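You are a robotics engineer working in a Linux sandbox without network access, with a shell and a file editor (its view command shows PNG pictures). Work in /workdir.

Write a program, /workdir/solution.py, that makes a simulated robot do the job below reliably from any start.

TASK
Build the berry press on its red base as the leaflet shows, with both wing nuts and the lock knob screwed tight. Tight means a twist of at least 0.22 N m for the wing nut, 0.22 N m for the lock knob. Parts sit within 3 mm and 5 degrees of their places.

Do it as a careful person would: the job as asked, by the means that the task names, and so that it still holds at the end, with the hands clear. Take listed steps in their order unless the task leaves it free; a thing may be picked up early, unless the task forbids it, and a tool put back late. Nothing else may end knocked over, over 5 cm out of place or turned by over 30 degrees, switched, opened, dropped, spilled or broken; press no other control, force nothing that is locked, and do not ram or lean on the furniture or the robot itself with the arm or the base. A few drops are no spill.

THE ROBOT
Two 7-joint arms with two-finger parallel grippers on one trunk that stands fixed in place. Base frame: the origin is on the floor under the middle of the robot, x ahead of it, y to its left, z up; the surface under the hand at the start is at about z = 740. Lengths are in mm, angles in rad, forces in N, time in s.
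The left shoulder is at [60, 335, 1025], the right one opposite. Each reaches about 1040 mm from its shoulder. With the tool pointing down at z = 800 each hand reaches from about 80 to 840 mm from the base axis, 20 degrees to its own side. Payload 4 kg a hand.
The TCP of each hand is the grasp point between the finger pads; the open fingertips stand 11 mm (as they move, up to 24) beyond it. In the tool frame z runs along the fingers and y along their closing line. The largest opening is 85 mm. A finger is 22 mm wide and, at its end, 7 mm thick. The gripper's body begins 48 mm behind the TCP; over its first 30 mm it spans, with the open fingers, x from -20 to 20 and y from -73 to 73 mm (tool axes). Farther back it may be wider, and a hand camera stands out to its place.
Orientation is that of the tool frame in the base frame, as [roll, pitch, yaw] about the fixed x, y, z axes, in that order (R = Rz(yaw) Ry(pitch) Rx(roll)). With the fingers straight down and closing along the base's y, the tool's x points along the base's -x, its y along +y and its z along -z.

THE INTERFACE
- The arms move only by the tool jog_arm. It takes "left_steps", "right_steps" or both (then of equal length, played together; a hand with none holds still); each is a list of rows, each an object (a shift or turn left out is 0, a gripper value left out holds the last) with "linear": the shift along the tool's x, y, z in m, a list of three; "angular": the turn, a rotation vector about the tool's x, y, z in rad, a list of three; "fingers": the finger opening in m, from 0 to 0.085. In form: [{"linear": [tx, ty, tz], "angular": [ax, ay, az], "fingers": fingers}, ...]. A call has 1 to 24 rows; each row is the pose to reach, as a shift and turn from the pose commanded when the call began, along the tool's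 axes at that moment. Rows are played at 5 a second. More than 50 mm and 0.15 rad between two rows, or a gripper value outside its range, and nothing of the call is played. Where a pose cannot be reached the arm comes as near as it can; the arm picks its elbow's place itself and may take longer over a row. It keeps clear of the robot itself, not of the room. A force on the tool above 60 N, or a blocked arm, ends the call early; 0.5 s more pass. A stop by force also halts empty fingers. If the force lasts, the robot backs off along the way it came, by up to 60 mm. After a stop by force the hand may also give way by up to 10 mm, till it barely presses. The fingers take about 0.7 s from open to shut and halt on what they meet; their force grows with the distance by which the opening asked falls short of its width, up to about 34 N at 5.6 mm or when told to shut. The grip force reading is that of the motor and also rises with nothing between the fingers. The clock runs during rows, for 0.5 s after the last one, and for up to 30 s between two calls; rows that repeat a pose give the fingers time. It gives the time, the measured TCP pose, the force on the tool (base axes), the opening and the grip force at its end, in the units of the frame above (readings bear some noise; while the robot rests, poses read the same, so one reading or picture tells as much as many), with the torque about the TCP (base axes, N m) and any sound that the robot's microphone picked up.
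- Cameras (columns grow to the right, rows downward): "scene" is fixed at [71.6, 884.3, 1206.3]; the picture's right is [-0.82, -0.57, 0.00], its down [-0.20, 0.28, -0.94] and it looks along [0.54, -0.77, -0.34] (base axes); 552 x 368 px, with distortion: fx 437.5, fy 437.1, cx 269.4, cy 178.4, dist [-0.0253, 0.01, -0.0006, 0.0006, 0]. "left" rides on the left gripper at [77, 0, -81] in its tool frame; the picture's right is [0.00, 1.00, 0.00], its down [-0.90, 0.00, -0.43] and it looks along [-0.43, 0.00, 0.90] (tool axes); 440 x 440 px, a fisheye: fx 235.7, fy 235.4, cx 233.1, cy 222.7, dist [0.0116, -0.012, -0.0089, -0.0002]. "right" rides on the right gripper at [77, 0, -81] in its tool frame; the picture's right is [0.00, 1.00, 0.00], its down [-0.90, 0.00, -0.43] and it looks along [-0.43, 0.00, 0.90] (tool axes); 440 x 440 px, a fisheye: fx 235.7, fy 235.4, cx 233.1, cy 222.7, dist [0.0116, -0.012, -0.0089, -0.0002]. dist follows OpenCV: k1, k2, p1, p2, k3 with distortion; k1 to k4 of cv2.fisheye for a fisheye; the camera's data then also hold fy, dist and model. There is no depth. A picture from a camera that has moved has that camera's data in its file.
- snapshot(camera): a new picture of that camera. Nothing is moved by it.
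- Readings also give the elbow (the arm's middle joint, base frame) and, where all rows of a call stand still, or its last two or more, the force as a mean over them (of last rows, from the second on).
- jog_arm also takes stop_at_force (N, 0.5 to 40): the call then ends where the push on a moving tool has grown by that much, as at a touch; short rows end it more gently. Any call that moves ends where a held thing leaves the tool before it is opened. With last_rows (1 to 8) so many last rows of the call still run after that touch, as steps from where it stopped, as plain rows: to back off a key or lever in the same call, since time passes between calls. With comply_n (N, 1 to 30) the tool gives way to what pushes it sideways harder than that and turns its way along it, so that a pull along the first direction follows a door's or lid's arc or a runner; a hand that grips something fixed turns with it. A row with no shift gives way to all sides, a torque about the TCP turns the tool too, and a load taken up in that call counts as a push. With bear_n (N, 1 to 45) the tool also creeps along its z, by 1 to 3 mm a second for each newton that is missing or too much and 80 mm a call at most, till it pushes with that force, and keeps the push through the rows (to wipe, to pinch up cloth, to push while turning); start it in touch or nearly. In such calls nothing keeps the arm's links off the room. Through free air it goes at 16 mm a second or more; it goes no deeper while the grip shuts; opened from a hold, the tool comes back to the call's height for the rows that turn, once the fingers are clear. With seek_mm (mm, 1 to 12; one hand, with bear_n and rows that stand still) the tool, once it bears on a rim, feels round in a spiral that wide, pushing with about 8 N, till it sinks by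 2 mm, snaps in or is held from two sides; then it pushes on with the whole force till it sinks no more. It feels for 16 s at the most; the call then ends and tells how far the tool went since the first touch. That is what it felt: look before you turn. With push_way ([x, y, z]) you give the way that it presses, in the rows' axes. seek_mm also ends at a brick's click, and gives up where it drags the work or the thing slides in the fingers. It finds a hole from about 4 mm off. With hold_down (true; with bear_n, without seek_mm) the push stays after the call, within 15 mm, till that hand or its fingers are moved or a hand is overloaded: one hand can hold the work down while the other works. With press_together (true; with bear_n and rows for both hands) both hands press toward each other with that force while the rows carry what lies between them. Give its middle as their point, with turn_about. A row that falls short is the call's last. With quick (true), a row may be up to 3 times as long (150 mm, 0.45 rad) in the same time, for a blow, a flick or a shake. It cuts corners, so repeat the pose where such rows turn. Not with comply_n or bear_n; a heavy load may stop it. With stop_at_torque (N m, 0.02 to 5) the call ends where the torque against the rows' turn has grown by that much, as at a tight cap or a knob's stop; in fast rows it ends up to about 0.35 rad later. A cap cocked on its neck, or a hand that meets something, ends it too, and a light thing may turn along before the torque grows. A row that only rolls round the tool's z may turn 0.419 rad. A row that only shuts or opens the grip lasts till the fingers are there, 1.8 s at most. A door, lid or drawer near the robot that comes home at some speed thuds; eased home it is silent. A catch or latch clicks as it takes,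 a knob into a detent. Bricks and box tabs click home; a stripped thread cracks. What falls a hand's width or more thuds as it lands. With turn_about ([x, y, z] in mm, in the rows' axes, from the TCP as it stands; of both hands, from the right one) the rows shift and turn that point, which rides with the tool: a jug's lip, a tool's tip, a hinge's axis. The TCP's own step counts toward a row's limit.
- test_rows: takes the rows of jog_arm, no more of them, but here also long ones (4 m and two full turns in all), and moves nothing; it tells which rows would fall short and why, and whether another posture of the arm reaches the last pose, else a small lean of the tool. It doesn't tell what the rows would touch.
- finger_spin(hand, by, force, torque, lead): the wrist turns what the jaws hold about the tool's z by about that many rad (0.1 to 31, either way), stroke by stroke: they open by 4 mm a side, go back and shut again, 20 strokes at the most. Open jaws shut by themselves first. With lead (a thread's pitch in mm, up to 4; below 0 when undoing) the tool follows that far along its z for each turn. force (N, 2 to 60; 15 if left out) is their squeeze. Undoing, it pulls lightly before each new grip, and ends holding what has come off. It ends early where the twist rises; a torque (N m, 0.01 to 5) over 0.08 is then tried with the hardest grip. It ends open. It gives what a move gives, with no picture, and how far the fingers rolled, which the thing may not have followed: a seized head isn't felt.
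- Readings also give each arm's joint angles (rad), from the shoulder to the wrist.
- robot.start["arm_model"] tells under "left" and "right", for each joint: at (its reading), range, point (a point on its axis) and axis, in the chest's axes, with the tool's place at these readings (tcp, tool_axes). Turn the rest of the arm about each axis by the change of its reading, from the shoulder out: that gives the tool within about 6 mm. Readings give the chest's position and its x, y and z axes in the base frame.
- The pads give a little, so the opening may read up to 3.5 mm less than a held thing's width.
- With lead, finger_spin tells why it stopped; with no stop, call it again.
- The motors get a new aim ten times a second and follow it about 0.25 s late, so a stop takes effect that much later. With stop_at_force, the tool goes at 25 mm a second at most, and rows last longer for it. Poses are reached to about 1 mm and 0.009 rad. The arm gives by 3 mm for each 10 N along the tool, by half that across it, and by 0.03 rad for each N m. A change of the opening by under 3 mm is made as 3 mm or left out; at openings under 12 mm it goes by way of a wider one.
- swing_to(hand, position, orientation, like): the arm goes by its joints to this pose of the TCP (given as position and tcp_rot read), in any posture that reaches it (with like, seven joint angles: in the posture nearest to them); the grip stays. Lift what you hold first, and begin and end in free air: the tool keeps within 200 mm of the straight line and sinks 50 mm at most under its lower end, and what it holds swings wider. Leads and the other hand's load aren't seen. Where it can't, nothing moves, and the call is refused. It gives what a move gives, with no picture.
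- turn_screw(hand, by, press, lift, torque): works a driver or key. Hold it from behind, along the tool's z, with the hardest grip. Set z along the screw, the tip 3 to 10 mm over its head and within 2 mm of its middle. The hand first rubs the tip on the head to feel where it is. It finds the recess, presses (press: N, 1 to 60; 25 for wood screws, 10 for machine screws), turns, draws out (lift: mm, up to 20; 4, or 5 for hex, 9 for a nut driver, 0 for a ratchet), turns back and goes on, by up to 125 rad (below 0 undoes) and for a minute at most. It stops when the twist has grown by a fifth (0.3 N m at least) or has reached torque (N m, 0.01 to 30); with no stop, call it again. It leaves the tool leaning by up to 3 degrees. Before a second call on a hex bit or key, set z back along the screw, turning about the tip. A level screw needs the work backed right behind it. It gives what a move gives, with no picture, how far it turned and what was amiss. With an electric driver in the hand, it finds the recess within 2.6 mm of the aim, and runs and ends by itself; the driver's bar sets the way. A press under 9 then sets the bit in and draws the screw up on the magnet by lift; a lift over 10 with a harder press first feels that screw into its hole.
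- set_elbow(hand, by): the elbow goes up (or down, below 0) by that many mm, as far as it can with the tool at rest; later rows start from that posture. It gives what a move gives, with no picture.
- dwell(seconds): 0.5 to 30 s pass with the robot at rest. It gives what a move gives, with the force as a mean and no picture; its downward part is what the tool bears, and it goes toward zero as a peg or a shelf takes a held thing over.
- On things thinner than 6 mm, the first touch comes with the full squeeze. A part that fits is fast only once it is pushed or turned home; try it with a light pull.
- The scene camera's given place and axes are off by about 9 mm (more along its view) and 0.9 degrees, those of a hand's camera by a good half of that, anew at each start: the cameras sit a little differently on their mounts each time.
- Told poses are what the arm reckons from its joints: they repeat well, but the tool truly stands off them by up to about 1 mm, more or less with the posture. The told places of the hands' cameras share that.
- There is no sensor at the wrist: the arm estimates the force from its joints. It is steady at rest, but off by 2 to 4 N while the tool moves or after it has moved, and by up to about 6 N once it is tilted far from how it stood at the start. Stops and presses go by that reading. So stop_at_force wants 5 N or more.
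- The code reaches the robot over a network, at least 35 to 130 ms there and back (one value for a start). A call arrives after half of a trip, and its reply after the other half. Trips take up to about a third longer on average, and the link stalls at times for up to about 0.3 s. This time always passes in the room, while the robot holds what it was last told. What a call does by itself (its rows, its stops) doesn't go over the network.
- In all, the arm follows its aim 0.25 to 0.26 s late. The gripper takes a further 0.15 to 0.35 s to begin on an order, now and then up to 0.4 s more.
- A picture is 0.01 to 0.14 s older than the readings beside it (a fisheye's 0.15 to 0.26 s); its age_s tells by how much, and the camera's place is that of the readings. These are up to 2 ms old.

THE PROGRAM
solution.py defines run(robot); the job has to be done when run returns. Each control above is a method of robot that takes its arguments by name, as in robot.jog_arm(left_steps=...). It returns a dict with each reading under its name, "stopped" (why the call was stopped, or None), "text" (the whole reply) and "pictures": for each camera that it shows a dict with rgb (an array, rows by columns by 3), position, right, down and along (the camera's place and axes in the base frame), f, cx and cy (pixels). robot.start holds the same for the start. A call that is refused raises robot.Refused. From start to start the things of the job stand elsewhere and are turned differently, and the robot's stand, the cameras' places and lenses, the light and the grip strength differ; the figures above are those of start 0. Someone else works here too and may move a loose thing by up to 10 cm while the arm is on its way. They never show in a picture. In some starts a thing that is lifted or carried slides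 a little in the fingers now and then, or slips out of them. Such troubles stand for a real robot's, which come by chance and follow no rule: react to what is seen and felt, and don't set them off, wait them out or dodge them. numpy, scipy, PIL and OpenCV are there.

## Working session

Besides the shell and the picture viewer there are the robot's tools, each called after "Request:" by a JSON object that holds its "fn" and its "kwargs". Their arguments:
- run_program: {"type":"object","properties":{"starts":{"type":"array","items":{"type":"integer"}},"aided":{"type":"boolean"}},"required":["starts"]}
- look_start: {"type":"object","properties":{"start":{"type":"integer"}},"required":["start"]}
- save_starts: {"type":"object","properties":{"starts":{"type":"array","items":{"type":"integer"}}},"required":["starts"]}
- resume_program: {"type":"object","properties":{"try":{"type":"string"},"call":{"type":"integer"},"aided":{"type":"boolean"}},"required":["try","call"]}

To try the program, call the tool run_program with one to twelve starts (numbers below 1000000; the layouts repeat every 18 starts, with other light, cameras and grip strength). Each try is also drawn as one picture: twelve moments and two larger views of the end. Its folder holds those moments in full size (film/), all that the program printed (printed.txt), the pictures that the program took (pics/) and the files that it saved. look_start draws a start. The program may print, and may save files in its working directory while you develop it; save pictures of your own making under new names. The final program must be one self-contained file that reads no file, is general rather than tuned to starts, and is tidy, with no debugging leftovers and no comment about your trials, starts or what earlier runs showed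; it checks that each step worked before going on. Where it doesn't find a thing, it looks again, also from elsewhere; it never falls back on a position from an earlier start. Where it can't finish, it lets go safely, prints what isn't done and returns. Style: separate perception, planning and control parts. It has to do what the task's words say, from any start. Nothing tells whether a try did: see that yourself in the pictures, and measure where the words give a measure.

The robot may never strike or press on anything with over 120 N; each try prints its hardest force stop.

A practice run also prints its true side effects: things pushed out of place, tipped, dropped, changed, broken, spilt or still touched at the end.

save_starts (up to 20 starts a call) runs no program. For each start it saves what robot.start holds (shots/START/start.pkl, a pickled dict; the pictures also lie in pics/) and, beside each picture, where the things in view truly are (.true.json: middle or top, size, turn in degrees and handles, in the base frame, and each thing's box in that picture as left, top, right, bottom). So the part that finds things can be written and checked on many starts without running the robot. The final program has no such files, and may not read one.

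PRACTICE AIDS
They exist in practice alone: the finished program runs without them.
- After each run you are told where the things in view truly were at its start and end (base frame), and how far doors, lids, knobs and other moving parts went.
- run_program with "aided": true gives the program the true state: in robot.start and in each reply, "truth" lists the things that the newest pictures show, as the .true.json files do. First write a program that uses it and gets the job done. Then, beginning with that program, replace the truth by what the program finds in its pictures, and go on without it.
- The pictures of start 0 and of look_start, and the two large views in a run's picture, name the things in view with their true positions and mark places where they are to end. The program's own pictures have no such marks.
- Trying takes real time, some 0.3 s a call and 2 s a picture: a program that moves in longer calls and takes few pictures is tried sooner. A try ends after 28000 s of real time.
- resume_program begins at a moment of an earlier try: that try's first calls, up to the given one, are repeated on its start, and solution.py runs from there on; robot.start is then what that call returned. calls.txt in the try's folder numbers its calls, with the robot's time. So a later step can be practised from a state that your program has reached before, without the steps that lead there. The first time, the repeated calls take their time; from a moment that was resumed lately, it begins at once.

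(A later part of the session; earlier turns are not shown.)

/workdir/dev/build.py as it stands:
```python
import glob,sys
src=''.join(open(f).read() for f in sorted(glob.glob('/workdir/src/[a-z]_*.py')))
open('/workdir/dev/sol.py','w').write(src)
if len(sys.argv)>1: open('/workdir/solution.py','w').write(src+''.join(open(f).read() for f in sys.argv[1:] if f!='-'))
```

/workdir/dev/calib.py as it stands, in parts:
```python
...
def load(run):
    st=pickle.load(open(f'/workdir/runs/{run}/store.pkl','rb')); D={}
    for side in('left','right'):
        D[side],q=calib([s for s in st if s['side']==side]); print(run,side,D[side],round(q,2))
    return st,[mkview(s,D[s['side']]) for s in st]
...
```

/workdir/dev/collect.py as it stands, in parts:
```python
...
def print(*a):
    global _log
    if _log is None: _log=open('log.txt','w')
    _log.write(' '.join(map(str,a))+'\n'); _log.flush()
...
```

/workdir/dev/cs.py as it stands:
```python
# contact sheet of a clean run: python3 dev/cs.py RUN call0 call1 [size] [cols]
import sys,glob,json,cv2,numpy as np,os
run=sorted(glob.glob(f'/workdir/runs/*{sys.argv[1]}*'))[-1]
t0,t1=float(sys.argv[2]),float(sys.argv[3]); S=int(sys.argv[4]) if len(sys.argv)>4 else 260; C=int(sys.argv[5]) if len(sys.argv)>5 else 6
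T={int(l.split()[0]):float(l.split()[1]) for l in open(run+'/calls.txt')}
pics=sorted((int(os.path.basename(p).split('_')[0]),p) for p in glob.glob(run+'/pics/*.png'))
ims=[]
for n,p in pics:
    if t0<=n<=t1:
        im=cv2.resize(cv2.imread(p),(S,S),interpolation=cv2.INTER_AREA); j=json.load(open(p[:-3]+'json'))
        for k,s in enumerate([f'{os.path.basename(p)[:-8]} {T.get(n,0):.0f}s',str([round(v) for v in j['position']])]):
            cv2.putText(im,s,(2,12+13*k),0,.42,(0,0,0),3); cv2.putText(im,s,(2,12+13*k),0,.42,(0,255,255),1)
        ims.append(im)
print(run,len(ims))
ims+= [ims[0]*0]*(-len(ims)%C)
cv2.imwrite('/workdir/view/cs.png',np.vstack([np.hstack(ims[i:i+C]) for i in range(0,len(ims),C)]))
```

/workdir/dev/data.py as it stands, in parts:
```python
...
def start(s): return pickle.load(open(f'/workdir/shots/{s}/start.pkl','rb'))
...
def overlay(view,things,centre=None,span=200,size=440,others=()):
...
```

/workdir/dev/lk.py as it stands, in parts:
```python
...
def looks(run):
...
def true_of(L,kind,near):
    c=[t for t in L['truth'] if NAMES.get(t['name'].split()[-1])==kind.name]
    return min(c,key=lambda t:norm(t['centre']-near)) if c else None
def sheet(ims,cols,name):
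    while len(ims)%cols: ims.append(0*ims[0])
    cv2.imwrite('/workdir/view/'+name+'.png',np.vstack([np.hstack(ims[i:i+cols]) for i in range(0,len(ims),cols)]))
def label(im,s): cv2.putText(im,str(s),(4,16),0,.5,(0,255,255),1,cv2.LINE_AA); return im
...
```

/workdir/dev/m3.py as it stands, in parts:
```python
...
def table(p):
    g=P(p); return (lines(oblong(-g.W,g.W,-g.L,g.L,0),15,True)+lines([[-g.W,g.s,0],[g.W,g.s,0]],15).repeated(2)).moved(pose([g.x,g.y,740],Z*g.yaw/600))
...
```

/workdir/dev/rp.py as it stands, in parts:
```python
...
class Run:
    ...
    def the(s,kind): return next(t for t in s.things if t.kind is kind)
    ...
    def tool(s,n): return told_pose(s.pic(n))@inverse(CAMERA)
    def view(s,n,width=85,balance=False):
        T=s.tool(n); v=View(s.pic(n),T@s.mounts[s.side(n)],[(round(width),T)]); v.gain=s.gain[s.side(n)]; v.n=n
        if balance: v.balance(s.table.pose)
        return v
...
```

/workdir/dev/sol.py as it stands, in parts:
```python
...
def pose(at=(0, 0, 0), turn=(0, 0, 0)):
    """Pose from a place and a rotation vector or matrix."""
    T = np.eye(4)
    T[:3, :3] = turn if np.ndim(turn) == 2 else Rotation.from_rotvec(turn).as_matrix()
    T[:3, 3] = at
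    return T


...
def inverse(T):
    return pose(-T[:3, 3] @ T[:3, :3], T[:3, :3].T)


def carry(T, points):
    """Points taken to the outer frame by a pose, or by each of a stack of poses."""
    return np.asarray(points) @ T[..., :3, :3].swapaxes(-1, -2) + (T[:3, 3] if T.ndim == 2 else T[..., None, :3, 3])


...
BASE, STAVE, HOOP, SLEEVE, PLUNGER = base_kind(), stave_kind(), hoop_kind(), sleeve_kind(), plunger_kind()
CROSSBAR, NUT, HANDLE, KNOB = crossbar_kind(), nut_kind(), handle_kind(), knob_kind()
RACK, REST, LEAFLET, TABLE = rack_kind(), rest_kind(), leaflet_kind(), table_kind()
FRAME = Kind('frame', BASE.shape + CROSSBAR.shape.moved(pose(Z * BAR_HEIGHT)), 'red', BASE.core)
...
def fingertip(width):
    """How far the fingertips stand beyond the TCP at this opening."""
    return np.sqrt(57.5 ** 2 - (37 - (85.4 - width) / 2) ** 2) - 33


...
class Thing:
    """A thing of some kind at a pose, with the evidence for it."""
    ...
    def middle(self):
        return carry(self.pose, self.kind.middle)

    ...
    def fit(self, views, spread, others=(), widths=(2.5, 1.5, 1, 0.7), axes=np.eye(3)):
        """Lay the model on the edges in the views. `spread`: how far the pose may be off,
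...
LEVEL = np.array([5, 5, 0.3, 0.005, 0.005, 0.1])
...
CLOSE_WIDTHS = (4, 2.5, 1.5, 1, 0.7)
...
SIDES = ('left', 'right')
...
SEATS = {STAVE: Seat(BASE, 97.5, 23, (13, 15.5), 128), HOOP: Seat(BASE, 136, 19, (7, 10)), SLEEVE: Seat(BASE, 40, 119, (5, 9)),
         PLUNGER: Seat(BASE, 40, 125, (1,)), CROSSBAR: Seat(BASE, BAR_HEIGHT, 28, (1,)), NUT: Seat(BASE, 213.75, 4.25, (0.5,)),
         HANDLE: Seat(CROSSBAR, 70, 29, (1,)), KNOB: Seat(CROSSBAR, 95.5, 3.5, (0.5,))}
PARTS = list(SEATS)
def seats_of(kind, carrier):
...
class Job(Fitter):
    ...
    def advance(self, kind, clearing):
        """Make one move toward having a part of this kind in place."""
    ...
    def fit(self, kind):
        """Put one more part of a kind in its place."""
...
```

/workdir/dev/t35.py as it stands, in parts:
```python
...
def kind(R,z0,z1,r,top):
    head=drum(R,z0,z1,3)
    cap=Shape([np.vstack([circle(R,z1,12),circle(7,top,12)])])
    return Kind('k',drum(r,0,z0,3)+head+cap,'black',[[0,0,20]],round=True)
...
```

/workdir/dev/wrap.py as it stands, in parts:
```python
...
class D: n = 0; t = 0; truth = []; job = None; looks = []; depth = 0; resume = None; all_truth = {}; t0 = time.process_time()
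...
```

View /workdir/view/a.png

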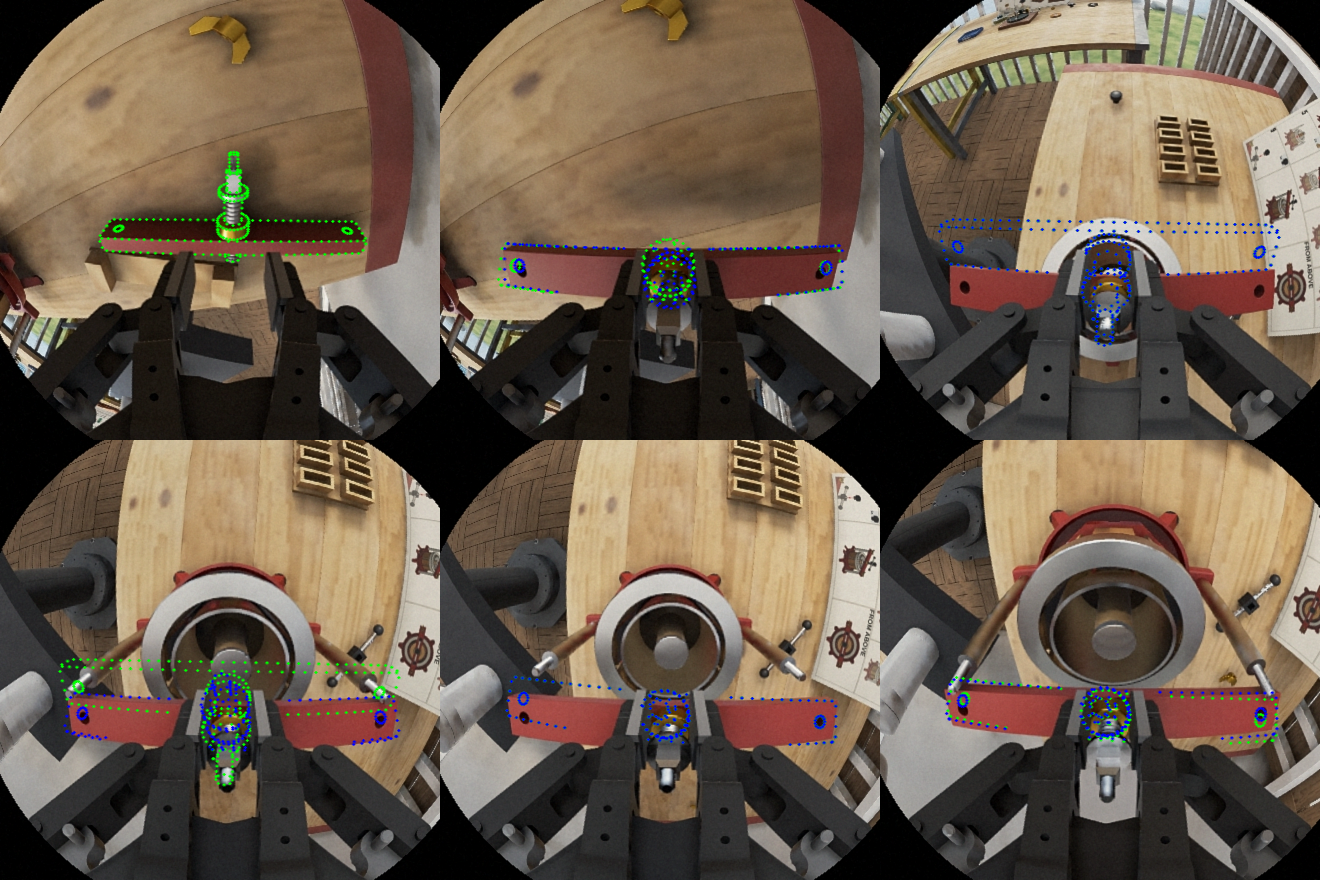

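```bash
cd /workdir/runs && for d in 01[478]_start*; do awk -v d=$d '/FETCH crossbar/{p=1} p{print d, $0} /STATE crossbar/{p=0}' $d/log.txt | grep -E "FETCH|in hand|MISHAP|SET DOWN" | awk 'NR==1{keep=($0 !~ / w 10/)} keep' | cut -c1-190; done | head -70
```

```text
014_start3016 [537 796s] FETCH crossbar at [ 126.1 -777.7  755. ] right tilt 30 w 14 cost 3.1 direct True slide [0. 0. 0.]
014_start3016 [547 810s] MISHAP the grasp of the crossbar failed
014_start3016 [558 823s] FETCH crossbar at [ 125.9 -778.1  755. ] right tilt 30 w 14 cost 3.4 direct True slide [0. 0. 0.]
014_start3016 [569 845s] MISHAP the grasp of the crossbar failed
014_start3016 [580 860s] FETCH crossbar at [ 127.  -779.2  755. ] right tilt 0 w 14 cost 4.9 direct True slide [0. 0. 0.]
014_start3016 [594 878s]  in hand support 0.70 shown 0.63 moved [-2.5  0.5 -0.2] turn [0.2 0.7 0.1] est-true [ 0.4 -1.   1.3] tilt 90/91 yaw -153/-153
014_start3016 [599 887s]  in hand support 0.77 shown 0.63 moved [-0.1 -0.  -0.1] turn [ 0.1  0.1 -0.1] est-true [ 0.5 -1.2  0.4] tilt 0/1 yaw -43/-43
014_start3016 [605 894s]  in hand support 0.74 shown 0.59 moved [-0.2  0.   0.1] turn [ 0.3  0.1 -0.1] est-true [ 0.8 -1.8 -0. ] tilt 0/0 yaw -43/-43
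017_start3020 [558 846s] FETCH crossbar at [ 384.1 -270.3  755. ] left tilt 15 w 14 cost 4.4 direct True moves 2 [0. 0. 3.]
017_start3020 [570 870s] MISHAP the grasp of the crossbar failed
017_start3020 [581 887s] FETCH crossbar at [ 383.7 -272.   755. ] left tilt 15 w 14 cost 3.8 direct True moves 2 [0. 0. 3.]
017_start3020 [591 902s] MISHAP the grasp of the crossbar failed
017_start3020 [602 919s] FETCH crossbar at [ 383.6 -272.3  755. ] left tilt 15 w 14 cost 6.8 direct True moves 2 [0. 0. 3.]
017_start3020 [613 940s] MISHAP the grasp of the crossbar failed
017_start3020 [624 958s] FETCH crossbar at [ 383.7 -272.5  755. ] left tilt 15 w 14 cost 6.8 direct True moves 2 [0. 0. 3.]
017_start3020 [634 974s] MISHAP the grasp of the crossbar failed
017_start3020 [645 991s] FETCH crossbar at [ 383.6 -272.9  755. ] left tilt 0 w 14 cost 9.0 direct True moves 2 [0. 0. 3.]
017_start3020 [656 1011s] MISHAP the grasp of the crossbar failed
017_start3020 [667 1028s] FETCH crossbar at [ 383.4 -272.5  755. ] left tilt 0 w 14 cost 9.1 direct True moves 2 [0. 0. 3.]
017_start3020 [677 1044s] MISHAP the grasp of the crossbar failed
017_start3020 [688 1061s] FETCH crossbar at [ 382.8 -272.3  755. ] left tilt 15 w 14 cost 11.8 direct True moves 2 [0. 0. 3.]
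017_start3020 [699 1083s] MISHAP the grasp of the crossbar failed
017_start3020 [710 1099s] FETCH crossbar at [ 382.9 -272.6  755. ] left tilt 15 w 14 cost 11.8 direct True moves 2 [0. 0. 3.]
017_start3020 [720 1115s] MISHAP the grasp of the crossbar failed
017_start3020 [731 1132s] FETCH crossbar at [ 382.6 -272.   755. ] left tilt 0 w 14 cost 13.9 direct True moves 2 [0. 0. 3.]
017_start3020 [742 1152s] MISHAP the grasp of the crossbar failed
017_start3020 [753 1170s] FETCH crossbar at [ 382.5 -272.1  755. ] left tilt 0 w 14 cost 14.1 direct True moves 2 [0. 0. 3.]
017_start3020 [763 1185s] MISHAP the grasp of the crossbar failed
017_start3020 [774 1202s] FETCH crossbar at [ 382.4 -272.   755. ] left tilt 15 w 14 cost 16.8 direct True moves 2 [0. 0. 3.]
017_start3020 [784 1217s] MISHAP the grasp of the crossbar failed
017_start3020 [795 1235s] FETCH crossbar at [ 382.5 -272.4  755. ] left tilt 15 w 14 cost 16.8 direct True moves 2 [0. 0. 3.]
017_start3020 [806 1257s] MISHAP the grasp of the crossbar failed
017_start3020 [1607 2941s] FETCH crossbar at [ 596.9 -619.8  756.4] right tilt 16 w 14 cost 4.0 direct True moves 2 [0. 0. 3.]
017_start3020 [1611 2957s] MISHAP the crossbar is not where it was
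017_start3034 [523 772s] FETCH crossbar at [ 124.6 -777.2  755. ] right tilt 15 w 14 cost 3.8 direct True moves 2 [0. 0. 3.]
017_start3034 [533 786s] MISHAP the grasp of the crossbar failed
017_start3034 [545 804s] FETCH crossbar at [ 124.7 -777.8  755. ] right tilt 15 w 14 cost 4.0 direct True moves 2 [0. 0. 3.]
017_start3034 [555 819s] MISHAP the grasp of the crossbar failed
017_start3034 [567 837s] FETCH crossbar at [ 125.8 -777.7  755. ] right tilt 15 w 14 cost 6.8 direct True moves 2 [0. 0. 3.]
017_start3034 [577 854s] MISHAP the grasp of the crossbar failed
017_start3034 [589 871s] FETCH crossbar at [ 124.3 -777.9  755. ] right tilt 15 w 14 cost 7.0 direct True moves 2 [0. 0. 3.]
017_start3034 [599 886s] MISHAP the grasp of the crossbar failed
017_start3034 [610 902s] FETCH crossbar at [ 124.4 -777.9  755. ] right tilt 0 w 14 cost 8.8 direct True moves 2 [0. 0. 3.]
017_start3034 [620 917s] MISHAP the grasp of the crossbar failed
017_start3034 [631 932s] FETCH crossbar at [ 123.6 -777.8  755. ] right tilt 0 w 14 cost 9.0 direct True moves 2 [0. 0. 3.]
017_start3034 [645 951s]  in hand support 0.57 shown 0.86 moved [0.6 0.7 0.1] turn [-0.   0.3 -0.1] est-true [ 0.8 -0.9 -0.5] tilt 90/90 yaw -153/-153
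017_start3034 [653 966s]  in hand support 0.59 shown 0.82 moved [ 1.5 -0.2 -0.1] turn [ 0.1 -0.3  0.1] est-true [-0.4  0.9  1.9] tilt 0/0 yaw -43/-43
017_start3034 [659 973s]  in hand support 0.62 shown 0.79 moved [ 0.2 -0.1 -0.3] turn [ 0.  -0.1 -0. ] est-true [0.2 0.2 1.1] tilt 0/0 yaw -43/-43
018_start3052 [566 851s] FETCH crossbar at [ 125.  -778.7  755. ] right tilt 10 w 24 cost 4.3 direct True moves 2 [0. 0. 3.]
018_start3052 [580 869s]  in hand support 0.38 shown 0.78 moved [-6.6 -0.3  1.6] turn [-0.3 30.9 -0.3] est-true [ 2.6 -4.9 -4.6] tilt 59/38 yaw -152/-152
018_start3052 [584 877s]  in hand support 0.45 shown 0.77 moved [ 0.   0.4 -0.3] turn [ 0.  -0.   0.1] est-true [4.9 5.  2.8] tilt 0/21 yaw -43/-43
018_start3052 [590 888s]  in hand support 0.45 shown 0.74 moved [-3.9  0.8 -2.1] turn [-0.6 -7.4  0.3] est-true [  5.6   5.4 -22. ] tilt 6/21 yaw -43/-43
018_start3052 [594 892s]  in hand support 0.56 shown 0.72 moved [-1.8  0.6 -1.4] turn [0.3 6.5 0.2] est-true [4.2 3.  0.9] tilt 0/21 yaw -43/-43
018_start3052 [600 903s]  in hand support 0.47 shown 0.66 moved [-1.9  1.5 -1.3] turn [ 0.1 -5.1  0.9] est-true [  7.5   5.3 -39. ] tilt 5/21 yaw -43/-43
018_start3056 [558 895s] FETCH crossbar at [ 384.1 -271.5  755. ] left tilt 10 w 24 cost 4.8 direct True moves 2 [0. 0. 3.]
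018_start3056 [574 921s]  in hand support 0.43 shown 0.75 moved [-8.   0.1 -0.8] turn [-0.5 15.  -0.3] est-true [-2.3  0.2 -3.4] tilt 75/66 yaw 93/93
018_start3056 [582 938s]  in hand support 0.74 shown 0.74 moved [-2.2  0.4 -3.2] turn [0.4 8.8 0.2] est-true [-1.  -1.4  0.7] tilt 9/8 yaw -89/-89
018_start3056 [588 946s]  in hand support 0.64 shown 0.72 moved [-0.8  0.1 -0.2] turn [ 0.  -0.6 -0. ] est-true [-1.3 -0.9  0.1] tilt 1/2 yaw -90/-90
018_start3070 [538 812s] FETCH crossbar at [ 124.9 -778.1  755. ] right tilt 10 w 24 cost 4.3 direct True moves 2 [0. 0. 3.]
018_start3070 [552 830s]  in hand support 0.37 shown 0.77 moved [-2.5  0.3 -2.6] turn [2.  9.  1.4] est-true [ 2.6 -7.4 -1.6] tilt 81/64 yaw -154/-152
018_start3070 [556 838s]  in hand support 0.50 shown 0.75 moved [-7.9  0.3 -0.5] turn [-1.8  4.7 -0.9] est-true [2.2 0.5 0.2] tilt 5/11 yaw -45/-45
018_start3070 [562 846s]  in hand support 0.68 shown 0.72 moved [-2.5 -0.2 -2.3] turn [0.3 4.4 0.3] est-true [ 0.4 -1.6  0. ] tilt 4/4 yaw -43/-43
018_start3074 [542 827s] FETCH crossbar at [ 383.5 -270.7  755. ] left tilt 10 w 24 cost 4.8 direct True moves 2 [0. 0. 3.]
018_start3074 [554 849s] MISHAP the grasp of the crossbar failed
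018_start3074 [565 864s] FETCH crossbar at [ 383.2 -271.4  755. ] left tilt 10 w 24 cost 4.2 direct True moves 2 [0. 0. 3.]
018_start3074 [579 883s]  in hand support 0.57 shown 0.97 moved [0.4 0.6 0.4] turn [ 0.2  0.3 -0.1] est-true [-0.6 -0.2 -0.1] tilt 91/90 yaw 93/93
018_start3074 [584 894s]  in hand support 0.56 shown 0.97 moved [0.3 0.2 0.1] turn [-0.   0.1 -0.8] est-true [0.  0.7 1.3] tilt 1/1 yaw -90/-89
018_start3074 [590 901s]  in hand support 0.61 shown 0.93 moved [ 0.6 -0.2 -0.1] turn [-0.1 -0.2  0.3] est-true [-0.2  0.8  0.8] tilt 0/1 yaw -89/-89
```

```bash
cd /workdir/runs && cat 01[478]_start*/log.txt | awk '/FETCH/{k=$4} /in hand support/{s[k]=s[k]" "$6} END{for(k in s) print k, s[k]}' | python3 -c "
import sys,numpy as np
for l in sys.stdin:
    k,*v=l.split(); v=np.array(v,float); print(k,len(v),np.percentile(v,[0,1,3,10,25,50,90]).round(2), (v<.45).sum(),(v<.4).sum())"
```

```text
lock 120 [0.44 0.48 0.53 0.56 0.57 0.62 0.7 ] 1 0
crossbar 101 [0.37 0.38 0.45 0.57 0.65 0.68 0.74] 3 2
wing 205 [0.44 0.59 0.6  0.64 0.67 0.72 0.78] 1 0
plunger 96 [0.43 0.47 0.49 0.52 0.55 0.6  0.76] 1 0
hoop 96 [0.55 0.6  0.64 0.68 0.73 0.76 0.82] 0 0
stave 1405 [0.38 0.47 0.53 0.6  0.65 0.7  0.8 ] 8 2
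handle 99 [0.53 0.54 0.55 0.58 0.61 0.65 0.73] 0 0
sleeve 106 [0.53 0.54 0.54 0.56 0.66 0.72 0.77] 0 0
```

```bash
cd /workdir/dev && cat > r3.py <<'EOF'
from lk import *
for run,a,b in (('014_start3016',537,600),('017_start3034',523,655),('018_start3074',542,585),('018_start3056',558,590),('018_start3070',538,565),('018_start3052',566,595)):
    print(run)
    for L in looks(run):
        if a<=L['call']<=b and L['load'] and L['load'][0]=='crossbar':
            G=inverse(L['load'][1]); t=true_of(L,CROSSBAR,L['tool'][:3,3])
            print('  ',L['call'],'pinch in bar',carry(G,Z*(fingertip(L['load'][2])-7)),'z',G[:3,2],'x',G[:3,0],'tilt',t and t['tilt'])
    rows=[l.split() for l in open(glob.glob(f'/workdir/runs/{run}')[0]+'/calls.log')]
    print('   widths',[(r[0],x) for r in rows if a<=int(r[0])<=b for x in r if x[0]=='w' and '/' in x and float(x[1:].split('/')[1])>15][:40])
EOF
python3 r3.py | cut -c1-700; grep -h "crossbar" ../shots/10/pics/*.true.json | head -c 300; python3 - <<'EOF'
import json,glob
for f in glob.glob('/workdir/shots/10/pics/*.true.json'):
    d=json.load(open(f)); d=d if isinstance(d,list) else d.get('things',d)
    for t in d:
        if 'crossbar' in t['name']: print(t)
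EOF
```

```text
014_start3016
   594 pinch in bar [ 0. -3. 52.] z [-0.  1. -0.] x [0. 0. 1.] tilt 91
   599 pinch in bar [-0.53 -2.7  54.57] z [ 0.    1.   -0.01] x [-0.    0.01  1.  ] tilt 1
   widths [('545', 'w20.7/40.1'), ('546', 'w20.7/40.0'), ('567', 'w21.3/39.2'), ('568', 'w21.3/40.0'), ('588', 'w13.7/39.7'), ('589', 'w13.7/39.5'), ('590', 'w13.7/39.8'), ('591', 'w13.7/39.8'), ('595', 'w13.7/39.7'), ('596', 'w13.7/39.8'), ('600', 'w13.7/38.9')]
017_start3034
   645 pinch in bar [ 0.  -2.  51.5] z [-0.  1. -0.] x [-0. -0. -1.] tilt 90
   653 pinch in bar [ 0.73 -2.16 52.12] z [0.   1.   0.01] x [-0.    0.01 -1.  ] tilt 0
   widths [('531', 'w23.5/20.1'), ('532', 'w23.5/19.7'), ('553', 'w22.7/19.4'), ('554', 'w22.7/20.0'), ('575', 'w23.5/19.8'), ('576', 'w23.5/19.9'), ('597', 'w22.7/19.9'), ('598', 'w22.7/19.6'), ('618', 'w23.5/19.3'), ('619', 'w23.2/20.0'), ('639', 'w13.5/19.9'), ('640', 'w13.5/20.0'), ('641', 'w13.5/19.8'), ('642', 'w13.5/20.1'), ('646', 'w13.5/19.8'), ('647', 'w13.5/20.1'), ('648', 'w13.5/19.8'), ('649', 'w13.5/19.7'), ('650', 'w13.5/19.1'), ('654', 'w13.5/19.8'), ('655', 'w13.5/20.1')]
018_start3074
   579 pinch in bar [-0.    1.97 45.65] z [ 0.    0.98 -0.17] x [ 0.   -0.17 -0.98] tilt 90
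   584 pinch in bar [ 0.62  1.67 46.12] z [-0.    0.99 -0.17] x [-0.   -0.17 -0.99] tilt 1
   widths [('552', 'w27.7/36.6'), ('553', 'w27.7/36.9'), ('573', 'w26.3/36.9'), ('574', 'w26.0/37.1'), ('575', 'w26.0/36.9'), ('576', 'w26.0/36.5'), ('580', 'w26.0/36.7'), ('581', 'w26.0/36.4'), ('585', 'w26.0/36.7')]
018_start3056
   574 pinch in bar [ 0.    1.97 45.65] z [-0.    0.98 -0.17] x [0.   0.17 0.98] tilt 66
   582 pinch in bar [-0.16  4.96 52.16] z [-0.01  0.91 -0.42] x [0.   0.42 0.91] tilt 8
   588 pinch in bar [-0.61  9.17 51.44] z [-0.    0.83 -0.56] x [-0.    0.56  0.83] tilt 2
   widths [('568', 'w26.5/26.8'), ('569', 'w26.0/26.4'), ('570', 'w21.6/27.0'), ('571', 'w21.6/26.2'), ('575', 'w21.6/27.0'), ('576', 'w21.6/27.0'), ('577', 'w21.6/26.7'), ('578', 'w21.6/26.8'), ('579', 'w21.6/27.3'), ('583', 'w21.6/26.6'), ('584', 'w21.6/26.9'), ('585', 'w21.6/26.4')]
018_start3070
   552 pinch in bar [-0.   -0.98 46.17] z [ 0.    0.98 -0.17] x [-0.    0.17  0.98] tilt 64
   556 pinch in bar [-0.23  1.83 47.91] z [ 0.04  0.94 -0.33] x [-0.02  0.33  0.95] tilt 11
   562 pinch in bar [-0.65  5.31 54.79] z [ 0.01  0.92 -0.4 ] x [-0.    0.4   0.92] tilt 4
   widths [('546', 'w26.0/21.3'), ('547', 'w26.0/22.0'), ('548', 'w21.7/21.8'), ('549', 'w21.7/21.7'), ('553', 'w21.7/22.1'), ('557', 'w21.7/22.0'), ('558', 'w21.7/21.8'), ('559', 'w21.7/21.7')]
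018_start3052
   580 pinch in bar [-0.   -0.98 46.17] z [ 0.    0.98 -0.17] x [-0.    0.17  0.98] tilt 38
   584 pinch in bar [ 0.3   0.62 53.19] z [-0.01  0.76 -0.65] x [0.   0.65 0.76] tilt 21
   590 pinch in bar [-0.07  0.79 52.99] z [-0.01  0.76 -0.65] x [0.   0.65 0.76] tilt 21
   594 pinch in bar [-0.96  4.27 55.18] z [-0.02  0.83 -0.55] x [-0.    0.55  0.83] tilt 21
   widths [('574', 'w26.9/22.6'), ('575', 'w26.9/22.7'), ('576', 'w23.1/22.5'), ('577', 'w21.8/22.6'), ('581', 'w21.8/23.2'), ('585', 'w21.8/23.2'), ('586', 'w21.8/22.7'), ('587', 'w21.8/23.3'), ('591', 'w21.8/22.9'), ('595', 'w21.8/23.0')]
{"time_s": 0.0, "things": [{"name": "berry press base", "centre": [429.0, -514.0, 849.0], "size": [244.0, 197.0, 218.0], "yaw": -43.0, "tilt": 0, "foot_top_z": [740.0, 958.0], "box": [-27, 101, 80, 254]}, {"name": "oak stave", "centre": [880.0, -241.0, 797.0], "size": [12.0, 36.0, 115.0], "yaw": 127{'name': 'press crossbar', 'centre': [125.0, -777.0, 755.0], 'size': [242.0, 30.0, 99.0], 'yaw': -153.0, 'tilt': 90, 'foot_top_z': [740.0, 770.0], 'box': [401, 176, 479, 197]}
{'name': 'press crossbar', 'centre': [125.0, -777.0, 755.0], 'size': [242.0, 30.0, 99.0], 'yaw': -153.0, 'tilt': 90, 'foot_top_z': [740.0, 770.0], 'box': [31, -6, 159, 134]}
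{'name': 'press crossbar', 'centre': [125.0, -777.0, 755.0], 'size': [242.0, 30.0, 99.0], 'yaw': -153.0, 'tilt': 90, 'foot_top_z': [740.0, 770.0]}
```

```bash
cd /workdir/dev && cat > r4.py <<'EOF'
from rp import *
r=Run('019_start4020')
base=r.the(BASE); print(base.pose[:3,3],np.degrees(np.arctan2(base.pose[1,0],base.pose[0,0])))
ns=[n for n in r.files if 585<n<770]; print(ns)
things=[r.the(LEAFLET),r.the(RACK)]+[Thing(k,T) for k in (STAVE,HOOP,SLEEVE,PLUNGER) for T in seats_of(k,base)]
ims=[]
for n in ns[-12:]:
    v=r.view(n,85 if n>757 else 25 if n>635 else 44)
    F=[Thing(FRAME,base.pose@pose([0,0,0],Z*a)).fit([v],LEVEL,things,CLOSE_WIDTHS) for a in (0,-.035,-.07)]
    f=max(F,key=lambda t:t.support); T=r.tool(n)
    print(n,T[:3,3],T[:3,2],round(f.support,2),round(f.shown,2),f.pose[:3,3],round(np.degrees(np.arctan2(f.pose[1,0],f.pose[0,0])),1))
    ims.append(label(overlay(v,[f],others=things,size=400),n))
sheet(ims,4,'a')
EOF
python3 r4.py; awk '$1>=590 && $1<=725' ../runs/019_start4020/calls.txt | awk '{printf "%s:%s:%s ", $1,$2,substr($4,1,3)}'
```

```text
[661.77 -52.78 740.  ] 14.830207793933635
[757, 760, 763, 769]
757 [ 742.39  -34.07 1020.03] [ 0.32  0.14 -0.94] 0.65 0.56 [665.59 -48.78 740.03] 11.2
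760 [ 730.4   -54.18 1055.25] [ 0.38  0.22 -0.9 ] 0.71 0.45 [665.27 -49.44 739.95] 11.4
763 [ 701.07   18.26 1030.29] [ 0.69 -0.42 -0.59] 0.6 0.5 [664.91 -48.79 739.75] 11.1
769 [ 758.15 -197.21  871.54] [ 0.3   0.73 -0.61] 0.66 0.31 [663.33 -50.01 739.6 ] 11.7
590:998.4:jog 591:1002.7:jog 592:1003.5:jog 593:1005.6:jog 594:1010.7:jog 595:1011.9:jog 596:1012.7:jog 597:1016.9:jog 598:1017.6:jog 599:1019.7:jog 600:1024.9:jog 601:1025.9:jog 602:1026.7:jog 603:1030.9:jog 604:1031.7:jog 605:1033.8:jog 606:1040.8:jog 607:1042.8:jog 608:1043.8:jog 609:1047.9:jog 610:1048.7:jog 611:1050.7:jog 612:1057.0:jog 613:1058.3:jog 614:1059.1:jog 615:1063.3:jog 616:1064.2:jog 617:1066.3:jog 618:1068.8:jog 619:1070.2:jog 620:1072.1:jog 621:1073.1:jog 622:1074.1:jog 623:1075.0:jog 624:1076.0:jog 625:1077.7:jog 626:1078.7:jog 627:1079.7:jog 628:1080.7:jog 629:1081.7:jog 630:1082.6:jog 631:1084.4:jog 632:1085.4:jog 633:1086.4:jog 634:1088.6:jog 635:1089.9:jog 636:1093.6:jog 637:1094.8:jog 638:1095.6:jog 639:1100.0:jog 640:1100.9:jog 641:1103.1:jog 642:1105.7:jog 643:1107.1:jog 644:1108.7:jog 645:1109.7:jog 646:1110.6:jog 647:1111.6:jog 648:1112.6:jog 649:1113.6:jog 650:1114.6:jog 651:1115.5:jog 652:1116.5:jog 653:1117.5:jog 654:1118.5:jog 655:1119.5:jog 656:1120.4:jog 657:1121.4:jog 658:1123.2:jog 659:1125.4:jog 660:1128.5:jog 661:1130.5:jog 662:1131.7:jog 663:1132.6:jog 664:1133.6:jog 665:1134.7:jog 666:1135.6:jog 667:1136.6:jog 668:1137.6:jog 669:1138.6:jog 670:1139.6:jog 671:1140.5:jog 672:1141.5:jog 673:1142.5:jog 674:1143.5:jog 675:1144.5:jog 676:1146.7:jog 677:1148.2:jog 678:1149.1:jog 679:1150.4:jog 680:1151.1:jog 681:1155.5:jog 682:1156.3:jog 683:1158.3:jog 684:1163.8:jog 685:1165.0:jog 686:1165.8:jog 687:1170.0:jog 688:1170.8:jog 689:1172.8:jog 690:1177.9:jog 691:1179.1:jog 692:1179.9:jog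 693:1184.1:jog 694:1184.9:jog 695:1186.9:jog 696:1192.5:jog 697:1193.7:jog 698:1194.5:jog 699:1195.2:jog 700:1196.3:dwe 701:1196.4:sna 702:1198.8:jog 703:1199.9:dwe 704:1200.0:sna 705:1203.5:jog 706:1204.6:dwe 707:1204.7:sna 708:1210.1:swi 709:1213.6:swi 710:1216.8:swi 711:1219.4:swi 712:1220.5:dwe 713:1220.6:sna 714:1224.8:jog 715:1229.0:jog 716:1230.1:dwe 717:1230.2:sna 718:1231.1:jog 719:1232.2:dwe 720:1232.3:sna 721:1240.3:jog 722:1245.0:jog 723:1246.1:dwe 724:1246.2:sna 725:1247.0:jog 
```

View /workdir/view/a.png

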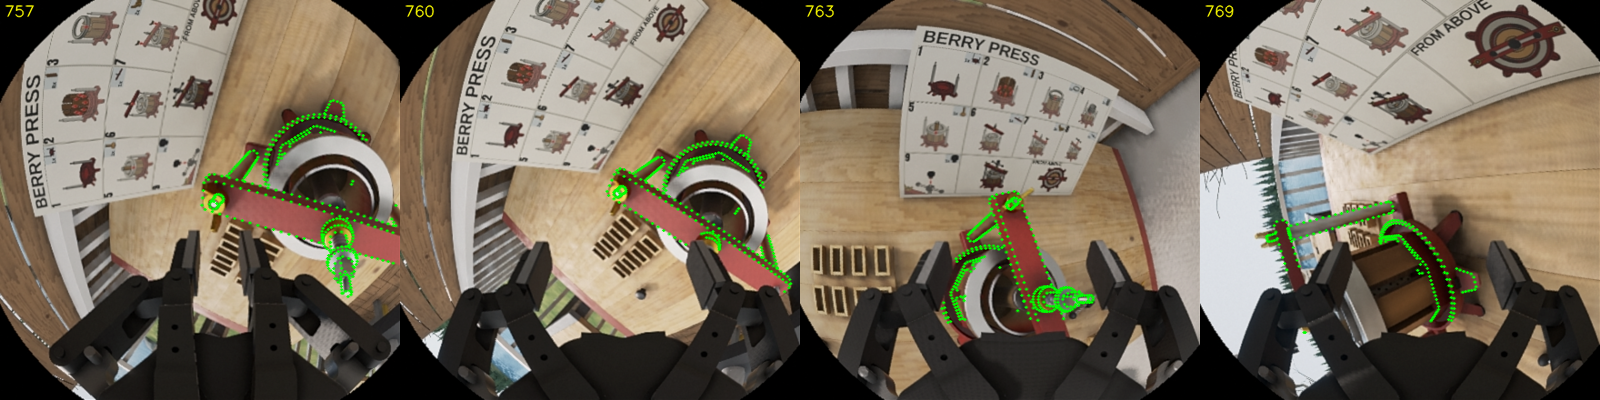

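Request:
{"fn": "save_starts", "kwargs": {"starts": [4017,4018,4020,4024]}}

```text
shots/4017: start.pkl, pics/000_scene.true.json, pics/000_right.true.json, pics/000_left.true.json
shots/4018: start.pkl, pics/000_scene.true.json, pics/000_right.true.json, pics/000_left.true.json
shots/4020: start.pkl, pics/000_scene.true.json, pics/000_right.true.json, pics/000_left.true.json
shots/4024: start.pkl, pics/000_scene.true.json, pics/000_right.true.json, pics/000_left.true.json
```

```bash
cd /workdir && awk '$1>=490 && $1<=560' runs/019_start4020/calls.txt | awk '{printf "%s:%s:%s ", $1,$2,substr($4,1,3)}'; echo; python3 dev/cs.py 019_start4020 520 600 260 6; grep -c snapshot runs/019_start4020/calls.txt; grep snapshot runs/019_start4020/calls.txt | awk '$1<760{printf "%s ", $1}' | tail -c 150
```

```text
490:783.1:dwe 491:783.2:sna 492:789.8:jog 493:790.9:dwe 494:791.0:sna 495:792.6:jog 496:794.8:jog 497:795.7:jog 498:797.8:jog 499:798.8:jog 500:800.9:jog 501:801.9:jog 502:803.0:dwe 503:803.1:sna 504:805.7:swi 505:809.3:swi 506:811.6:swi 507:814.0:swi 508:817.5:swi 509:818.6:swi 510:819.7:dwe 511:819.8:sna 512:821.0:jog 513:823.5:jog 514:824.6:dwe 515:824.7:sna 516:827.2:jog 517:828.7:jog 518:830.5:jog 519:831.5:dwe 520:831.6:sna 521:837.5:jog 522:841.2:jog 523:842.3:dwe 524:842.4:sna 525:844.0:jog 526:845.5:jog 527:847.5:jog 528:850.0:jog 529:851.4:jog 530:852.2:jog 531:856.1:jog 532:856.9:jog 533:858.9:jog 534:864.3:jog 535:865.5:jog 536:866.3:jog 537:870.4:jog 538:871.1:jog 539:873.2:jog 540:878.4:jog 541:879.6:jog 542:880.4:jog 543:884.6:jog 544:885.4:jog 545:887.4:jog 546:892.8:jog 547:894.1:jog 548:894.9:jog 549:899.0:jog 550:899.8:jog 551:901.7:jog 552:906.9:jog 553:908.3:jog 554:909.2:jog 555:913.5:jog 556:914.3:jog 557:916.4:jog 558:921.6:jog 559:922.9:jog 560:924.4:jog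 
/workdir/runs/019_start4020 10
233
7 400 407 410 416 421 424 433 436 442 447 450 459 462 467 472 475 485 488 491 494 503 511 515 520 524 701 704 707 713 717 720 724 734 740 743 746 750 
```

View /workdir/view/cs.png

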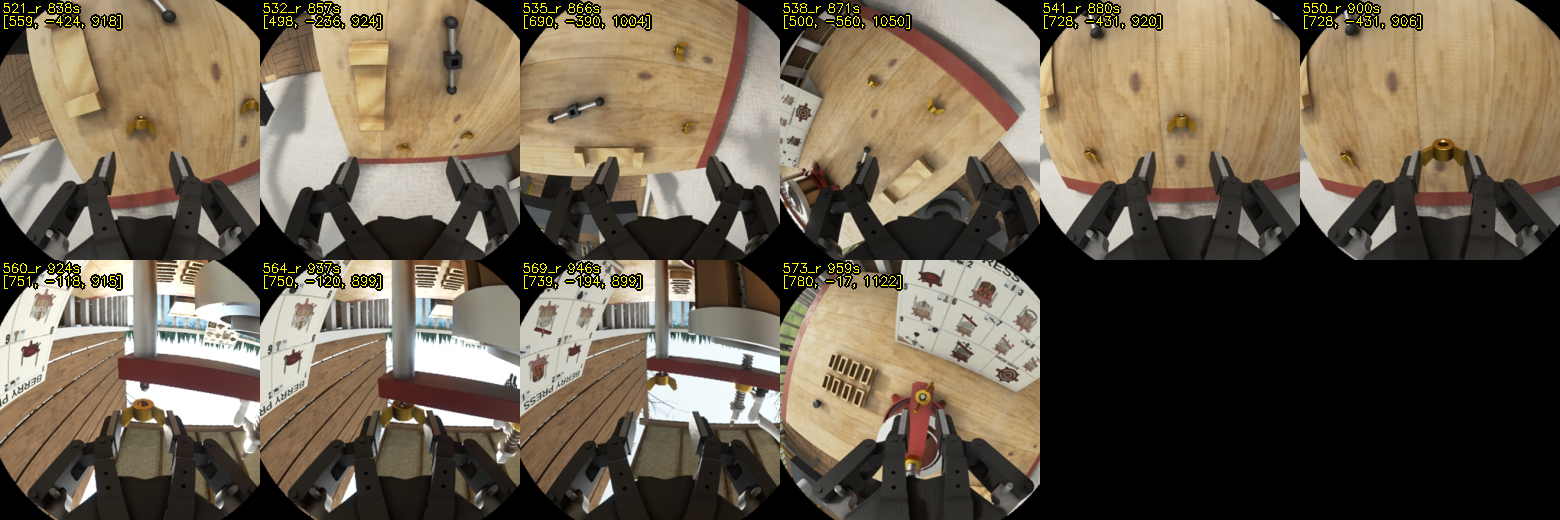

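```bash
cd /workdir/dev && cat >> rp.py <<'EOF'
def make_state(r,startno,call,loose,fitted,tight=(),parked=(True,False),name=None):
    things=list(loose)+list(fitted)
    st=dict(call=call,start={k:v for k,v in start(startno).items() if k!='truth'},table=r.table.pose,things=[(t.kind.name,t.pose,.7,1.,1.) for t in things],
        fitted=[things.index(t) for t in fitted],tight=[things.index(t) for t in tight],views=[[] for t in things],arms=[(r.mounts[k],r.gain[k],p,None,None) for k,p in zip(SIDES,parked)])
    f=f'{r.d}/state_{name or call}.pkl'; pickle.dump(st,open(f,'wb')); return f
def built(r,upto):
    base=r.the(BASE); out=[]
    for k in PARTS[:PARTS.index(upto)+1]:
        if k is NUT: out+=[Thing(k,T) for T in seats_of(k,base)[::8]]
        else: out+=[Thing(k,T) for T in seats_of(k,base if SEATS[k].on is BASE else next(t for t in out if t.kind is CROSSBAR))]
    return out
EOF
sed -i '/^if __name__/,+2d' rp.py && cat > r5.py <<'EOF'
from rp import *
r=Run('019_start4020')
f=built(r,CROSSBAR)+[Thing(NUT,seats_of(NUT,r.the(BASE))[0])]; print(f[-1].middle)
loose=[t for t in r.things if t.kind in (LEAFLET,RACK,BASE,REST,HANDLE,KNOB)]+[t for t in r.things if t.kind is NUT and t.middle[0]<600]
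print(make_state(r,4020,520,loose,f))
EOF
python3 r5.py && cat > x1.py <<'EOF'
D.resume='/workdir/runs/019_start4020/state_520.pkl'
def plan(job): job.advance(NUT,False)
EOF
python3 build.py wrap.py x1.py
```

```text
[764.24 -25.65 966.  ]
/workdir/runs/019_start4020/state_520.pkl
```

Request:
{"fn": "resume_program", "kwargs": {"try": "019_start4020", "call": 520, "aided": true}}

```text
start 4020: the program ran to its end; ended at 1143 s after 141 calls; force stops 1, the hardest at 69 N; side effects: none; picture: runs/021_start4020/film.png
truly, at the start (base frame, mm): berry press base middle [664.0, -64.0, 849.0], turned 15.0 degrees; oak stave middle [851.0, 290.0, 746.0], turned -44.0 degrees; oak stave middle [554.0, 164.0, 763.0], turned 6.0 degrees; oak stave middle [718.0, 372.0, 746.0], turned 138.0 degrees; oak stave middle [623.0, 320.0, 797.0], turned -93.0 degrees; oak stave middle [542.0, 457.0, 746.0], turned 56.0 degrees; oak stave middle [830.0, 160.0, 746.0], turned -80.0 degrees; oak stave middle [756.0, 341.0, 754.0], turned -44.0 degrees; oak stave middle [813.0, 179.0, 758.0], turned 95.0 degrees; basket hoop middle [521.0, 159.0, 751.0], turned -94.0 degrees; sieve sleeve middle [721.0, -288.0, 802.0], turned -167.0 degrees; wooden plunger middle [778.0, -413.0, 804.0], turned -163.0 degrees; press crossbar middle [459.0, -246.0, 793.0], turned -99.0 degrees; press handle middle [592.0, -300.0, 749.0], turned 108.0 degrees; wing nut middle [540.0, -493.0, 749.0], turned -14.0 degrees; wing nut middle [726.0, -500.0, 749.0], turned -1.0 degrees
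truly, at the end (base frame, mm): berry press base middle [664.0, -64.0, 849.0], turned 15.0 degrees; oak stave middle [717.0, -38.0, 838.0], turned -165.0 degrees; oak stave middle [710.0, -81.0, 838.0], turned -30.0 degrees; oak stave middle [612.0, -24.0, 837.0], turned -30.0 degrees; oak stave middle [646.0, 4.0, 838.0], turned -75.0 degrees; oak stave middle [632.0, -101.0, 838.0], turned -120.0 degrees; oak stave middle [675.0, -106.0, 838.0], turned -75.0 degrees; oak stave middle [606.0, -67.0, 838.0], turned -165.0 degrees; oak stave middle [690.0, -1.0, 838.0], turned 60.0 degrees; basket hoop middle [661.0, -50.0, 887.0], turned -96.0 degrees; sieve sleeve middle [663.0, -49.0, 862.0], turned -163.0 degrees; wooden plunger middle [879.0, -364.0, 769.0], turned 3.0 degrees; press crossbar middle [459.0, -246.0, 793.0], turned -99.0 degrees; press handle middle [592.0, -300.0, 749.0], turned 108.0 degrees; wing nut middle [540.0, -493.0, 749.0], turned -14.0 degrees; wing nut middle [726.0, -500.0, 749.0], turned -1.0 degrees
CRASH w
    down = self.find_on_thread(arm, thing, carrier.pose @ top, doubt)
  File "solution.py", line 2686, in new
    return old(*a, **k)
  File "solution.py", line 2373, in find_on_thread
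    raise Mishap(f'the {thing.kind.name} is not on its stud')
<run_path>.Mishap: the wing nut is not on its stud

turns 9.9 DOUBT | wing nut is not on its stud | 1143s
```

```bash
cd /workdir/runs && ls -d 02*; ls 021_start4020; head -5 021_start4020/calls.txt; head -12 021_start4020/calls.log | cut -c1-200; cat 021_start4020/log.txt | cut -c1-200; grep -n "60 N\|force" 021_start4020/calls.log | grep -v stop_at | head -3 | cut -c1-250
```

```text
021_start4020
calls.log
calls.txt
film
film.png
log.txt
looks.pkl
pics
printed.txt
solution.py
1 4.3 s jog_arm
2 7.2 s jog_arm
3 9.4 s jog_arm
4 10.5 s dwell
5 10.6 s snapshot
521 820.1 dwell {'seconds': 0.5}  
522 821.2 dwell {'seconds': 0.5}  
523 826.2 jog_arm  r 15 p[1013.7 -164.5 1087.9] F[-0.2 -0.1  1.1] M[0.23, 0.17, 0.05] w25.2/0.1 q7 1.218 
524 830.6 jog_arm  r 15 p[ 744.   -35.7 1018.7] F[ 0.4 -0.1 -0.1] M[0.03, -0.06, 0.25] w25.2/0.0 q7 0.017 
525 831.7 dwell {'seconds': 0.5}  
526 831.7 snapshot {'camera': 'right'}  
527 832.8 dwell {'seconds': 0.5}  
528 835.8 jog_arm  r 4 p[ 743.6  -35.6 1019.8] F[ 0.1 -0.3 -0.9] M[0.05, -0.03, 0.23] w25.2/0.0 q7 1.178 
529 837.3 jog_arm  r 1 p[ 744.4  -34.2 1012.8] F[ 0.3 -1.   0.2] M[0.37, -0.11, 0.22] w25.2/0.1 q7 1.171 
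530 839.3 jog_arm {'stop_at_force': 12} r 4 p[756.6 -29.9 978. ] F[-0.9 -0.3  1.3] M[0.13, -0.07, 0.14] w25.2/0.1 q7 1.161 
531 844.2 jog_arm {'stop_at_torque': 0.36} r 21 p[756.8 -30.1 978.8] F[ 0.2 -0.7 -0.1] M[0.09, -0.12, 0.06] w25.2/0.1 q7 -2.145 
532 845.4 jog_arm  r 3 p[756.4 -30.1 978.8] F[ 0.9 -0.2 -0.1] M[0.13, 0.01, 0.06] w25.2/0.0 q7 -1.857 
[522 821s] TWIST ('right', 21, array([ 0.4,  0.9, -0. ,  0.7,  0. ,  1.2, -0. ]))
[527 833s]  press support 0.38 shown 0.18 moved [-1.2 -0.9  0.1] no truth
[527 833s]  on thread score 0.12 shown 1.00 moved [-2.1  0.1 -3.7] est-true [ 35.1 472.7 213.7] tilt 0/90 yaw 107/-1
[648 1124s]  turns 9.9 DOUBT
[651 1127s]  on thread score 0.09 shown 0.96 moved [-1.2  0.8  2.5] est-true [ 36.3 473.7 219.5] tilt 0/90 yaw 78/-1
[661 1143s]  on thread score 0.08 shown 0.87 moved [ -0.7   0.3 -10.1] est-true [ 36.8 473.1 206.9] tilt 0/90 yaw 88/-1
[661 1143s] MISHAP the wing nut is not on its stud
[661 1143s] Traceback (most recent call last):
  File "solution.py", line 2744, in run
    plan(job)
    ~~~~^^^^^
  File "solution.py", line 2752, in plan
    def plan(job): job.advance(NUT,False)
                   ~~~~~~~~~~~^^^^^^^^^^^
  File "solution.py", line 2686, in new
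    return old(*a, **k)
  File "solution.py", line 2578, in advance
    self.screw(slack[0])
    ~~~~~~~~~~^^^^^^^^^^
  File "solution.py", line 2403, in screw
    down = self.find_on_thread(arm, thing, carrier.pose @ top, doubt)
  File "solution.py", line 2686, in new
    return old(*a, **k)
  File "solution.py", line 2373, in find_on_thread
    raise Mishap(f'the {thing.kind.name} is not on its stud')
<run_path>.Mishap: the wing nut is not on its stud

[661 1143s] END cpu 7
```

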